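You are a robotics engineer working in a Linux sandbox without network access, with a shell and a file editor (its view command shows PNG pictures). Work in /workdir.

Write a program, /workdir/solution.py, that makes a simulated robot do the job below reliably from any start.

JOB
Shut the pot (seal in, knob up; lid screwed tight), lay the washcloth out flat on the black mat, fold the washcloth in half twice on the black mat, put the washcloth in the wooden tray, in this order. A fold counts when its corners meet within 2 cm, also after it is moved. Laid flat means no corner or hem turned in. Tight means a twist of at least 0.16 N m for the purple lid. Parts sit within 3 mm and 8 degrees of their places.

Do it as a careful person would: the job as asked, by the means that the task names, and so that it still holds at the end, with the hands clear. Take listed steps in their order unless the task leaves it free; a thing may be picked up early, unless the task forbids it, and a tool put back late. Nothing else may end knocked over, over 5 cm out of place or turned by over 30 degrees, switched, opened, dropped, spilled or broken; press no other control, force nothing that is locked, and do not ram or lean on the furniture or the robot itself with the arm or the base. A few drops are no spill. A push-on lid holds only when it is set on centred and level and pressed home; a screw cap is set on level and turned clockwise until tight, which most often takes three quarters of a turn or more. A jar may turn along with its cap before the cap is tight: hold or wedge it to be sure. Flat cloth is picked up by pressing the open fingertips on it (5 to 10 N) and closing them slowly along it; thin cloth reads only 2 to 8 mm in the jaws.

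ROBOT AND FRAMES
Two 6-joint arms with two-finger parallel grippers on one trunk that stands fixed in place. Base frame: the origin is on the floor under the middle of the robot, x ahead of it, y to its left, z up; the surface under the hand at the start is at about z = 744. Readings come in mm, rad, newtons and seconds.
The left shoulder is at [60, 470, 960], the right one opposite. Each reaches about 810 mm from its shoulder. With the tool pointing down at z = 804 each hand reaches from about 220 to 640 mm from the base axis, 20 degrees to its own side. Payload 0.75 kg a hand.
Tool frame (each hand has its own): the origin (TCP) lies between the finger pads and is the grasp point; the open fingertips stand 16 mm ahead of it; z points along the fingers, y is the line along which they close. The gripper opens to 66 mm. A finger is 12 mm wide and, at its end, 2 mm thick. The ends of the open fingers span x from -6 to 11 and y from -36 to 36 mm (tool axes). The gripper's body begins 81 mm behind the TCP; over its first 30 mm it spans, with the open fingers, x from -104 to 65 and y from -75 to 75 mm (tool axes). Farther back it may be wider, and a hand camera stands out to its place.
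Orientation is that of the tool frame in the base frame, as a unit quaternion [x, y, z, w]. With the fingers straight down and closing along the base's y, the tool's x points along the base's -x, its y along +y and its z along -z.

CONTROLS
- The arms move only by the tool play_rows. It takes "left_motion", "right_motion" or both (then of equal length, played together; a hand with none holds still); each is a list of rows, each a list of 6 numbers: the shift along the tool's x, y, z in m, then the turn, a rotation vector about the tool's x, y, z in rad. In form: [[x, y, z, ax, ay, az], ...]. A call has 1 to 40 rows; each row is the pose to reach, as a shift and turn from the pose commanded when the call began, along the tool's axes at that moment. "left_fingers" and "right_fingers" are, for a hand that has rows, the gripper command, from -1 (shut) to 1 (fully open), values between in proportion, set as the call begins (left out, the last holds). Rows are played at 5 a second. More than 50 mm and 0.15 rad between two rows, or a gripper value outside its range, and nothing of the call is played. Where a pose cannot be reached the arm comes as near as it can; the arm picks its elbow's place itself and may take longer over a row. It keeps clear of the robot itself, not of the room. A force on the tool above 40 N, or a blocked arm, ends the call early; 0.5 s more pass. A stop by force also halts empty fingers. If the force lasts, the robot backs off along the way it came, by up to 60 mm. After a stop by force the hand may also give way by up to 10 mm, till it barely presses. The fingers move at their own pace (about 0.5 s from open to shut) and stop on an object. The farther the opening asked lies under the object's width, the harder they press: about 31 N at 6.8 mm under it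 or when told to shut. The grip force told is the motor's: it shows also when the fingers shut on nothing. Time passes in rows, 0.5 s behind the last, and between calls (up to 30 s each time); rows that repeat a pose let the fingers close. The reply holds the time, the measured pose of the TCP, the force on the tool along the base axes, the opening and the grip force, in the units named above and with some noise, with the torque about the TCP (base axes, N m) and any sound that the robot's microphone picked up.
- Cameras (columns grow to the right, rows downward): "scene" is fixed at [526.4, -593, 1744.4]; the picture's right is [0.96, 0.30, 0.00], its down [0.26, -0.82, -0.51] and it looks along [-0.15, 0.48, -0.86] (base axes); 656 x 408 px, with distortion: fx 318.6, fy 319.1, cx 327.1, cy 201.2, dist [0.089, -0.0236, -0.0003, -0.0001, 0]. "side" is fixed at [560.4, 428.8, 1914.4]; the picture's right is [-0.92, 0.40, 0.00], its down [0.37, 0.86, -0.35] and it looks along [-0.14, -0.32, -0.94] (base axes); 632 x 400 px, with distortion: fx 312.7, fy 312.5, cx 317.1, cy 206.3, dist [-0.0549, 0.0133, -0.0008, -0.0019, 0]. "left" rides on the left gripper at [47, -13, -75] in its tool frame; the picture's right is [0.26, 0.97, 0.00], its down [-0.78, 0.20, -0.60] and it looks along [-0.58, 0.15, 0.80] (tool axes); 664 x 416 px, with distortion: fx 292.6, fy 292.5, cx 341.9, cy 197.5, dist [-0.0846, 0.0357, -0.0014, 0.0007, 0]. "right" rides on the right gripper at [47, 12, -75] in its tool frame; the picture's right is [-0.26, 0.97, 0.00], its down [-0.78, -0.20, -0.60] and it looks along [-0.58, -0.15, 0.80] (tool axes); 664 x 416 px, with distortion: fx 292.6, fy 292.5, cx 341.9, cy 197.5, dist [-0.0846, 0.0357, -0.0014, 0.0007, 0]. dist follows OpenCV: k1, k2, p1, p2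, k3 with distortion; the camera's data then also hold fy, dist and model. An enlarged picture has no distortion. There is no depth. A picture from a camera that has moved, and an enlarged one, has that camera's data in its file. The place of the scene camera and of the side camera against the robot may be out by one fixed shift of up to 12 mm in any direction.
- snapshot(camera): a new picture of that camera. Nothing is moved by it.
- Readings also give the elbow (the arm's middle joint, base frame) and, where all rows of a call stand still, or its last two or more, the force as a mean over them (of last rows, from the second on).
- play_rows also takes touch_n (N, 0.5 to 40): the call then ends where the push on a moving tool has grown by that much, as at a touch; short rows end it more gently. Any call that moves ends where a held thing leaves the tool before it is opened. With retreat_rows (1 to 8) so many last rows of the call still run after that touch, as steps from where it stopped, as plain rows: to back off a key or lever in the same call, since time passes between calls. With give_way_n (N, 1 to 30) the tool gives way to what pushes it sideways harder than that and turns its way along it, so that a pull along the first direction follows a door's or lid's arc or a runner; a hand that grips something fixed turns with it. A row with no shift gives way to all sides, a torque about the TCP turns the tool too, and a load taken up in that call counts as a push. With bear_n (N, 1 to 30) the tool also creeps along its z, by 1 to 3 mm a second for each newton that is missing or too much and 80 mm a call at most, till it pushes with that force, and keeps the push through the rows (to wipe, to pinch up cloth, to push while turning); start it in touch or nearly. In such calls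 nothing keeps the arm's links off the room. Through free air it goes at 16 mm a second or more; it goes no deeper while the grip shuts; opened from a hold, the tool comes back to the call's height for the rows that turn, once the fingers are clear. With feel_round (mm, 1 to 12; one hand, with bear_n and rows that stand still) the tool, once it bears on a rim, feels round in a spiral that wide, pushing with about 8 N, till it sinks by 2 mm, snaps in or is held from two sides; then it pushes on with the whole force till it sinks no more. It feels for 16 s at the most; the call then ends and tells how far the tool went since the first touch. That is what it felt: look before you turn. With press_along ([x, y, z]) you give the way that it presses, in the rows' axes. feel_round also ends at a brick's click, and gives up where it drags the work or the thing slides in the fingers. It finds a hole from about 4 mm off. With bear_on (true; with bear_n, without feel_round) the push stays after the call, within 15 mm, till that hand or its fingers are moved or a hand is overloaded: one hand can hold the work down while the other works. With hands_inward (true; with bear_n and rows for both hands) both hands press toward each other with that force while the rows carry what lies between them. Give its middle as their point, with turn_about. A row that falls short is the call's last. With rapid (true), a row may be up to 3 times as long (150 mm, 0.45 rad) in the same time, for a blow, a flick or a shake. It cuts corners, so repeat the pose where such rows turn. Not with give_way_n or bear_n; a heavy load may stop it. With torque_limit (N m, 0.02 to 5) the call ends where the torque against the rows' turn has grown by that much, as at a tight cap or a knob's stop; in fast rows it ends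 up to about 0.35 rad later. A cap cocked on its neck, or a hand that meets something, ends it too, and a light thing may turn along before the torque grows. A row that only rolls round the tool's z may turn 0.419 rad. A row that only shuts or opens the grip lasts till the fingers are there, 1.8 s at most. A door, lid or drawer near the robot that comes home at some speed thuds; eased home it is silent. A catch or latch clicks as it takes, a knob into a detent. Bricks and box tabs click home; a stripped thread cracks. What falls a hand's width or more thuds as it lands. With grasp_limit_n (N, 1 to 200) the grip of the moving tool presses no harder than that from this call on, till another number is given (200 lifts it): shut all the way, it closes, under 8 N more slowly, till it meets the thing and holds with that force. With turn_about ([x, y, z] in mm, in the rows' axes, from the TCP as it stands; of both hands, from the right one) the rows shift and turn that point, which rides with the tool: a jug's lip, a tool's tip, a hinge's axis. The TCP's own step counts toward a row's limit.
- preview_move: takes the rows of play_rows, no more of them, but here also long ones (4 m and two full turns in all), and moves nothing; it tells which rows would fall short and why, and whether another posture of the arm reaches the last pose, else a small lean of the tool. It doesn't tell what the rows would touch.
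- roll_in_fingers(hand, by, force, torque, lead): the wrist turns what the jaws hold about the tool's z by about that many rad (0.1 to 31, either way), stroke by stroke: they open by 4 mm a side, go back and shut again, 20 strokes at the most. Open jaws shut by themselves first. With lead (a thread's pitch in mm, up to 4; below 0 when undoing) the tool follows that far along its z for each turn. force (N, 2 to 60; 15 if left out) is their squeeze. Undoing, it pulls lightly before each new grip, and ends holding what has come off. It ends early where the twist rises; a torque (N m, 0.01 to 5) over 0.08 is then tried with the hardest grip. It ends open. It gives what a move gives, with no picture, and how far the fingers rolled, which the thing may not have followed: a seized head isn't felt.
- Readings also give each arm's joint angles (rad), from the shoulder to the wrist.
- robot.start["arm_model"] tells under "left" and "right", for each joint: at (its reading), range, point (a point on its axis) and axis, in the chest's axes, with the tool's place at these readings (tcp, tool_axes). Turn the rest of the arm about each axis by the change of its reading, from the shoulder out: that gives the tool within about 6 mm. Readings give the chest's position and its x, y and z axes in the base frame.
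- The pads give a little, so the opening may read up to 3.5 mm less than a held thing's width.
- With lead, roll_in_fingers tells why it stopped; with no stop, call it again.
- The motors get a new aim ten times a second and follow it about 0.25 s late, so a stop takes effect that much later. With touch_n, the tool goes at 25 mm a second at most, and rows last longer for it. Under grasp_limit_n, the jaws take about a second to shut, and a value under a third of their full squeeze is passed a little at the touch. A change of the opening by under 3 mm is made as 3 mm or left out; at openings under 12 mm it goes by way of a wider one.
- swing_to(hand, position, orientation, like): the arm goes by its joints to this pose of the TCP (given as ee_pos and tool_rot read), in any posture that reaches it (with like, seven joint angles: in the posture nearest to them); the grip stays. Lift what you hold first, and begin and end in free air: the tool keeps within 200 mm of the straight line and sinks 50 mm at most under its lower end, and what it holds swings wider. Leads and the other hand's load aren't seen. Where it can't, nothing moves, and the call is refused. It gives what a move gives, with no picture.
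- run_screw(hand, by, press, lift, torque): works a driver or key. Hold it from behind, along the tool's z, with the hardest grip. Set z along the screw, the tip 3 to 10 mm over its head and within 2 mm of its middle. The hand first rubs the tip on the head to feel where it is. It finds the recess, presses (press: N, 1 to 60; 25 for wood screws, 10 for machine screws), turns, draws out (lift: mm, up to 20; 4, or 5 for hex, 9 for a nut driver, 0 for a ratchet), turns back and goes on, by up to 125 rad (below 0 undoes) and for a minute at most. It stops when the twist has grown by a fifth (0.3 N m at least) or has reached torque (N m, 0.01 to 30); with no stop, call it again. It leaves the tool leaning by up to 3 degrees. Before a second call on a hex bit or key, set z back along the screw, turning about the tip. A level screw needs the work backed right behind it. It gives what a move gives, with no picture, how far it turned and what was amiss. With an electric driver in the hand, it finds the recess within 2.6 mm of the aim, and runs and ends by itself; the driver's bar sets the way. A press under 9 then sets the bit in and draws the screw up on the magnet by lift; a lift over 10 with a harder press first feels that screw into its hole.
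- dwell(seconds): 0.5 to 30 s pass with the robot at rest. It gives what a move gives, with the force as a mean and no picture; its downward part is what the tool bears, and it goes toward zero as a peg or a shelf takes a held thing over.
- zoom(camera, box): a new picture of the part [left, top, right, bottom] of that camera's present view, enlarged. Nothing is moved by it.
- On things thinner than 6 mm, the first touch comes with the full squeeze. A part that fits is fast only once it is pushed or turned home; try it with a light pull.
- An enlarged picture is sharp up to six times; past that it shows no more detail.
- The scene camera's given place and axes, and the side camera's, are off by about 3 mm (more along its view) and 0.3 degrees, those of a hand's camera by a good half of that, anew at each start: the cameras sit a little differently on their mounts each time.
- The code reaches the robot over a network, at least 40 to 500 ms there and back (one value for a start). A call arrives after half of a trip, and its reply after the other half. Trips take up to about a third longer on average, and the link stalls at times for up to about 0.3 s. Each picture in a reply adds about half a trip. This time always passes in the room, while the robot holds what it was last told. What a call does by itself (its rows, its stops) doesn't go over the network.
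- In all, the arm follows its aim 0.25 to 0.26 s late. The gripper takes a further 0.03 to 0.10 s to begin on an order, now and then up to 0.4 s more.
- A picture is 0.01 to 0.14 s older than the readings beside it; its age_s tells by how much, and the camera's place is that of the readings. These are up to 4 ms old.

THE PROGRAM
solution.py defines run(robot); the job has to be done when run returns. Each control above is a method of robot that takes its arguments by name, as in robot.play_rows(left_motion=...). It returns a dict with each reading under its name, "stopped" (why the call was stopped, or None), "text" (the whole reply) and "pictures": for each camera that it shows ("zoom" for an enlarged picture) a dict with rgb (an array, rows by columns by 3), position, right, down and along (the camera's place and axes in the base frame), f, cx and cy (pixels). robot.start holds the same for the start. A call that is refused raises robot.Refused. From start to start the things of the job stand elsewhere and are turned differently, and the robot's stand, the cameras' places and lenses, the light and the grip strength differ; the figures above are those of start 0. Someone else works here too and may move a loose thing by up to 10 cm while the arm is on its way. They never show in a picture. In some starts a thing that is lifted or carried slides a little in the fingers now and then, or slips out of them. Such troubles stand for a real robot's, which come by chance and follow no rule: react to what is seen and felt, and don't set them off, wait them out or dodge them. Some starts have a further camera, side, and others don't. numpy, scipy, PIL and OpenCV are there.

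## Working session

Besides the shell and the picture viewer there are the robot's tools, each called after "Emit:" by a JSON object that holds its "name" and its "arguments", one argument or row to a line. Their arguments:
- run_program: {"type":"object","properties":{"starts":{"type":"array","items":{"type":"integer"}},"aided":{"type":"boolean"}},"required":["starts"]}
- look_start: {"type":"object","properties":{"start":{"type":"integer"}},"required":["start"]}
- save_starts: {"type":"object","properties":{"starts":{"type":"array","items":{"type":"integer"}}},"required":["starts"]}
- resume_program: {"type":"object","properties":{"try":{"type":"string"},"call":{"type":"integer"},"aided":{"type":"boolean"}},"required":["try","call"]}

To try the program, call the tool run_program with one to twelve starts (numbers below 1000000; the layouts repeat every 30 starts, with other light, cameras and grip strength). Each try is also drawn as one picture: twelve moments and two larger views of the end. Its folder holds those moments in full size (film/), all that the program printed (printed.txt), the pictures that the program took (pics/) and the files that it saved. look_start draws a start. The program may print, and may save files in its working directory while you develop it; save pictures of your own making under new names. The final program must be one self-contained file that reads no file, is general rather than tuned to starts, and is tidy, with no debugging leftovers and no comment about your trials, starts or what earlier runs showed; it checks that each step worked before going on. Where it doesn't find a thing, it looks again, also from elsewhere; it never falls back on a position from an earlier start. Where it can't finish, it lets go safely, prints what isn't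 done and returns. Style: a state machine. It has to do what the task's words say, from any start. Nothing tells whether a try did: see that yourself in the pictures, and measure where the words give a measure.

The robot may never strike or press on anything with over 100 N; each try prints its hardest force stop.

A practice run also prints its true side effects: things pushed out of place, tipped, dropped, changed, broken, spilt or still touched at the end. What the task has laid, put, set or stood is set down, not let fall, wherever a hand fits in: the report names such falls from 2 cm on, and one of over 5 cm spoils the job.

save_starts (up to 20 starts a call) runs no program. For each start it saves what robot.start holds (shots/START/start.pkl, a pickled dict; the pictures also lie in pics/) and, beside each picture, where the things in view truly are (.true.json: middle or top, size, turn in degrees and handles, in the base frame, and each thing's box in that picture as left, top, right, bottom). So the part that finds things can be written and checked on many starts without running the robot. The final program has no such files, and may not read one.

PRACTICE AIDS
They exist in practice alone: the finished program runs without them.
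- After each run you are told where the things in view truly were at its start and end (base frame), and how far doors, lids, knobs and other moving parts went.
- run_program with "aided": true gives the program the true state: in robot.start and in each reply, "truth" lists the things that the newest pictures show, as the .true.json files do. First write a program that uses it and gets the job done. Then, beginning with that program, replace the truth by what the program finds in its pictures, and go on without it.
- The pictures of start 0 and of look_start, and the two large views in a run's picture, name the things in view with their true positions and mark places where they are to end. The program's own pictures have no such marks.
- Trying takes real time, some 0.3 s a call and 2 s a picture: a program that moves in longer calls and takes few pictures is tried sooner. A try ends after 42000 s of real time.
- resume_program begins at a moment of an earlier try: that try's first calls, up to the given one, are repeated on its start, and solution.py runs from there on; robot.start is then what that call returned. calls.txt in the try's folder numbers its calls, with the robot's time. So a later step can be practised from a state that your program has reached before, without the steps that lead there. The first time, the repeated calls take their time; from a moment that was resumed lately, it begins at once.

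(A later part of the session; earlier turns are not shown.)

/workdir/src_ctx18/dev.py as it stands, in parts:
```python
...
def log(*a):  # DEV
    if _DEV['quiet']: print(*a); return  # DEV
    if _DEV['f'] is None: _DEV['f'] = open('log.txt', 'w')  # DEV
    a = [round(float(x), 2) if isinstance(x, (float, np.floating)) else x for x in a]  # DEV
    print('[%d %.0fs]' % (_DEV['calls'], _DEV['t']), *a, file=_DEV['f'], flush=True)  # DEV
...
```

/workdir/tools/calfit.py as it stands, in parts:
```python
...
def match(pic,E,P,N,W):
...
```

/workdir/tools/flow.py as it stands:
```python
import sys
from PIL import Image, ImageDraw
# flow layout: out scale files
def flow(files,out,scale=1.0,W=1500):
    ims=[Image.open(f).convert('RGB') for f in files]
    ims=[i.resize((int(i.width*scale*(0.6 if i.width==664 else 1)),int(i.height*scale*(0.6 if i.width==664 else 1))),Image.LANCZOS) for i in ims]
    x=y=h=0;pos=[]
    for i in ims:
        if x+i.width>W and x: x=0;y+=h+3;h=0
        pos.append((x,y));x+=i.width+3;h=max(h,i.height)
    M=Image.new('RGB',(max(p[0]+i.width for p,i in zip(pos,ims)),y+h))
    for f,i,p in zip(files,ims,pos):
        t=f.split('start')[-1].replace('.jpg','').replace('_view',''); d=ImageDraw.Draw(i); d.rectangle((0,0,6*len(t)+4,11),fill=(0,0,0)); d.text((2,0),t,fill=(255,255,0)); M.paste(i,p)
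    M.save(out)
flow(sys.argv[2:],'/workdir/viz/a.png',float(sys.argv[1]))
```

View /workdir/viz/a.png

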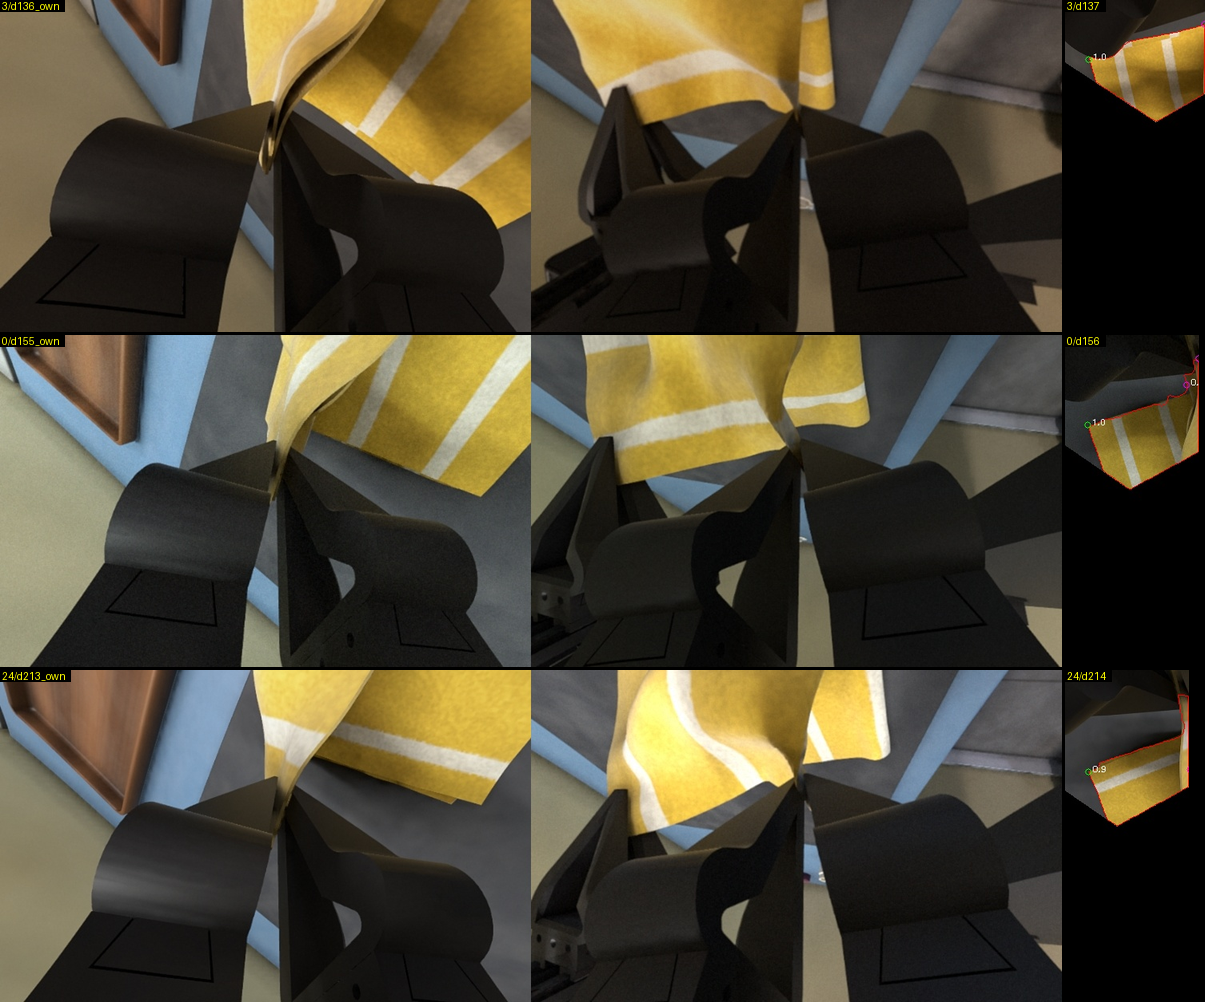

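```bash
cd /workdir && cat > tools/spread.py <<'E'
# one line per stretch: hang, what was taken (distance of each nip from the true corners), result
import sys,glob,re,numpy as np
for d in sorted(sum((glob.glob('/workdir/runs/%s*'%a) for a in sys.argv[1:]),[])):
    state='';c=None;row=[];last={}
    for l in open(d+'/log.txt'):
        m=re.match(r'\[(\d+) (\d+)s\] (.*)',l)
        if not m: continue
        n,t,x=m.groups()
        if x.startswith('cloth'): k=re.match(r'cloth (\[\[.*\]\]) open ([\d.]+)',x); c=np.array(eval(k[1]),float); o=k[2]
        if x.startswith('STATE'): state=x.split()[1]
        if x.startswith('HANG'): row=[d.split('/')[-1][4:],'@'+n,x.split()[1][0].upper(),x.split()[2],'true',re.search(r"true', (\d+)",x)[1],re.search(r'array\(\[(.*?)\]',x)[1].replace(' ','').replace('.','')]
        if 'close look' in x and state=='stretch':
            e=np.array(re.findall(r'\[([^\]]*)\]',x)[-1].split(),float); last[x.split()[2][0]]='e%.0f'%np.linalg.norm(e)
        k=re.match(r' *shut (\w)\w+ ([\d.]+)',x)
        if k and state=='stretch': row.append('%s:%s/%s'%(k[1],last.get(k[1]),k[2]))
        if x.startswith('TROUBLE') and row and state in('stretch','lay'): print(*row,x[8:]); row=[]
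        if x.startswith('sheet') and state=='lay' and row: print(*row,'=> @'+n,o,'gaps',np.array(re.search(r'gaps \[(.*?)\]',x)[1].split(),float).round().astype(int)); row=[]
E
python3 tools/spread.py 117 162
```

```text
start0 @39 L 294.0 true 294 70,172,238,298 r:e2/0.0 r:e2/1.6 l:e2/1.2 => @83 0.99 gaps [1 0 3 3]
start1 @58 L 312.0 true 316 62,164,272,316 r:e1/0.0 r:e5/1.8 l:e5/1.8 => @103 1.0 gaps [ 2 10  3  1]
start12 @39 L 334.0 true 328 64,167,293,332 r:e3/1.2 l:e2/0.0 l:e2/1.7 => @83 1.0 gaps [2 6 2 1]
start14 @89 L 350.0 true 365 65,185,305,365 r:e7/0.0 r:e5/1.6 l:e2/1.3 => @134 0.99 gaps [ 1  3  1 16]
start2 @126 L 364.0 true 372 54,220,301,377 r:e4/1.4 l:e5/1.7 => @162 1.0 gaps [4 9 4 1]
start23 @39 L 294.0 true 298 110,139,296,301 r:e6/7.1 stretch the cloth slipped or the hand was stopped
start23 @102 L 314.0 true 324 72,162,289,327 r:e4/1.8 l:e3/1.4 => @139 1.0 gaps [3 3 3 1]
start24 @39 L 308.0 true 313 64,208,244,316 r:e8/0.0 r:e13/1.4 l:e2/1.4 => @83 1.0 gaps [1 2 6 2]
start3 @39 L 294.0 true 297 61,168,258,297 r:e3/1.4 l:e2/1.2 => @75 0.99 gaps [1 0 3 4]
start5 @39 L 286.0 true 285 74,167,238,288 r:e2/0.0 r:e2/1.7 l:e2/1.4 => @84 0.99 gaps [1 1 8 4]
start6 @39 L 290.0 true 284 69,119,214,294 r:e10/1.1 l:e5/0.0 l:e0/1.8 => @83 0.95 gaps [3 4 1 3]
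start8 @39 L 304.0 true 299 42,129,254,305 r:e6/1.5 l:e3/0.0 l:e2/1.5 => @83 0.83 gaps [2 3 2 4]
start9 @39 L 334.0 true 343 99,175,313,343 r:e9/0.0 r:e6/0.0 r:e8/1.7 l:e1/1.3 => @91 1.0 gaps [2 1 6 2]
start0 @39 L 300.0 true 291 71,170,239,296 r:e2/0.0 r:e1/1.6 l:e3/1.2 => @83 0.99 gaps [1 0 3 2]
start1 @39 L 286.0 true 289 84,174,227,293 r:e3/1.5 l:e3/1.3 => @76 0.79 gaps [2 3 0 4]
start1 @89 L 358.0 true 341 39,224,271,348 r:e4/1.5 l:e1/1.1 => @125 0.85 gaps [5 7 4 1]
start1 @138 L 344.0 true 326 69,172,272,329 r:e2/1.5 l:e1/0.0 l:e1/1.8 => @183 0.99 gaps [4 1 3 2]
start12 @39 L 350.0 true 341 44,190,291,345 r:e2/1.7 l:e3/0.0 l:e1/1.9 => @83 0.99 gaps [ 2  5 11  2]
start12 @172 L 346.0 true 344 69,188,272,346 r:e3/1.2 l:e3/0.2 l:e4/1.9 => @217 1.0 gaps [2 4 4 3]
start14 @89 R 346.0 true 340 80,171,310,347 l:e2/1.4 r:e3/1.1 => @125 0.98 gaps [2 3 4 3]
start2 @73 L 324.0 true 312 41,197,240,313 r:e3/0.0 r:e2/1.9 l:e2/1.7 => @118 0.98 gaps [ 2 10  1  4]
start23 @39 L 352.0 true 350 54,186,285,355 r:e1/1.6 l:e2/0.0 l:e1/2.1 => @83 1.0 gaps [ 2 10 10  2]
start23 @172 R 346.0 true 365 72,207,300,371 l:e4/0.0 l:e3/1.6 r:e9/0.0 r:e7/1.6 => @224 0.56 gaps [ 2 25  8  1]
start23 @251 R 342.0 true 351 72,201,288,355 l:e10/0.0 l:e5/1.6 stretch the cloth is out of reach
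start24 @89 R 306.0 true 294 70,95,270,300 l:e1/1.4 r:e1/0.0 r:e2/1.8 => @133 1.0 gaps [4 9 5 2]
start3 @39 L 334.0 true 339 62,178,285,343 r:e3/1.4 l:e1/0.0 l:e2/1.7 => @83 0.99 gaps [4 2 3 2]
start5 @64 R 318.0 true 322 80,164,274,326 l:e12/0.0 l:e13/8.5 r:e2/1.4 => @109 0.85 gaps [ 8 25  7  1]
start5 @122 R 344.0 true 359 72,195,298,364 l:e2/0.0 l:e2/1.7 r:e6/1.7 => @166 0.71 gaps [ 3 25  4  2]
start5 @179 R 338.0 true 335 60,198,277,336 l:e19/5.1 r:e8/1.7 => @216 0.97 gaps [ 4  3 14  2]
start6 @39 L 302.0 true 284 62,118,221,293 r:e23/0.0 r:e35/1.8 stretch the right hand cannot carry the cloth there
start8 @39 L 292.0 true 287 73,165,240,289 r:e3/0.0 r:e3/1.5 l:e1/1.5 => @83 1.0 gaps [0 4 5 1]
start8 @190 L 302.0 true 291 74,194,238,292 r:e2/1.5 l:e1/1.5 => @227 1.0 gaps [4 6 2 1]
start8 @274 L 300.0 true 284 49,59,285,297 r:e13/0.0 r:e14/1.9 l:e20/0.0 stretch from close by the cloth does not look as it did
start9 @39 L 336.0 true 330 100,165,299,331 r:e80/1.7 l:e2/1.7 => @76 0.55 gaps [ 2 14 12  1]
start9 @89 L 344.0 true 353 76,194,304,364 r:e6/6.2 stretch the cloth slipped or the hand was stopped
start9 @165 L 326.0 true 320 72,158,260,321 r:e4/4.3 stretch no second corner trails
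start9 @233 L 362.0 true 368 54,202,297,369 r:e1/1.5 l:e4/1.3 => @269 0.99 gaps [ 1  3 14 10]
```

```bash
cd /workdir && f=""; for p in "162_start1 56 77" "162_start1 106 126" "162_start5 140 167" "162_start23 192 225"; do set -- $p; for g in $(ls runs/$1/d*.jpg); do n=$(basename $g | cut -c2-4 | sed 's/^0*//'); if [ $n -ge $2 ] && [ $n -le $3 ] && echo $g | grep -q "hem\|view"; then f="$f $g"; fi; done; done; python3 tools/flow.py 0.62 $f
```

```text
(no output)
```

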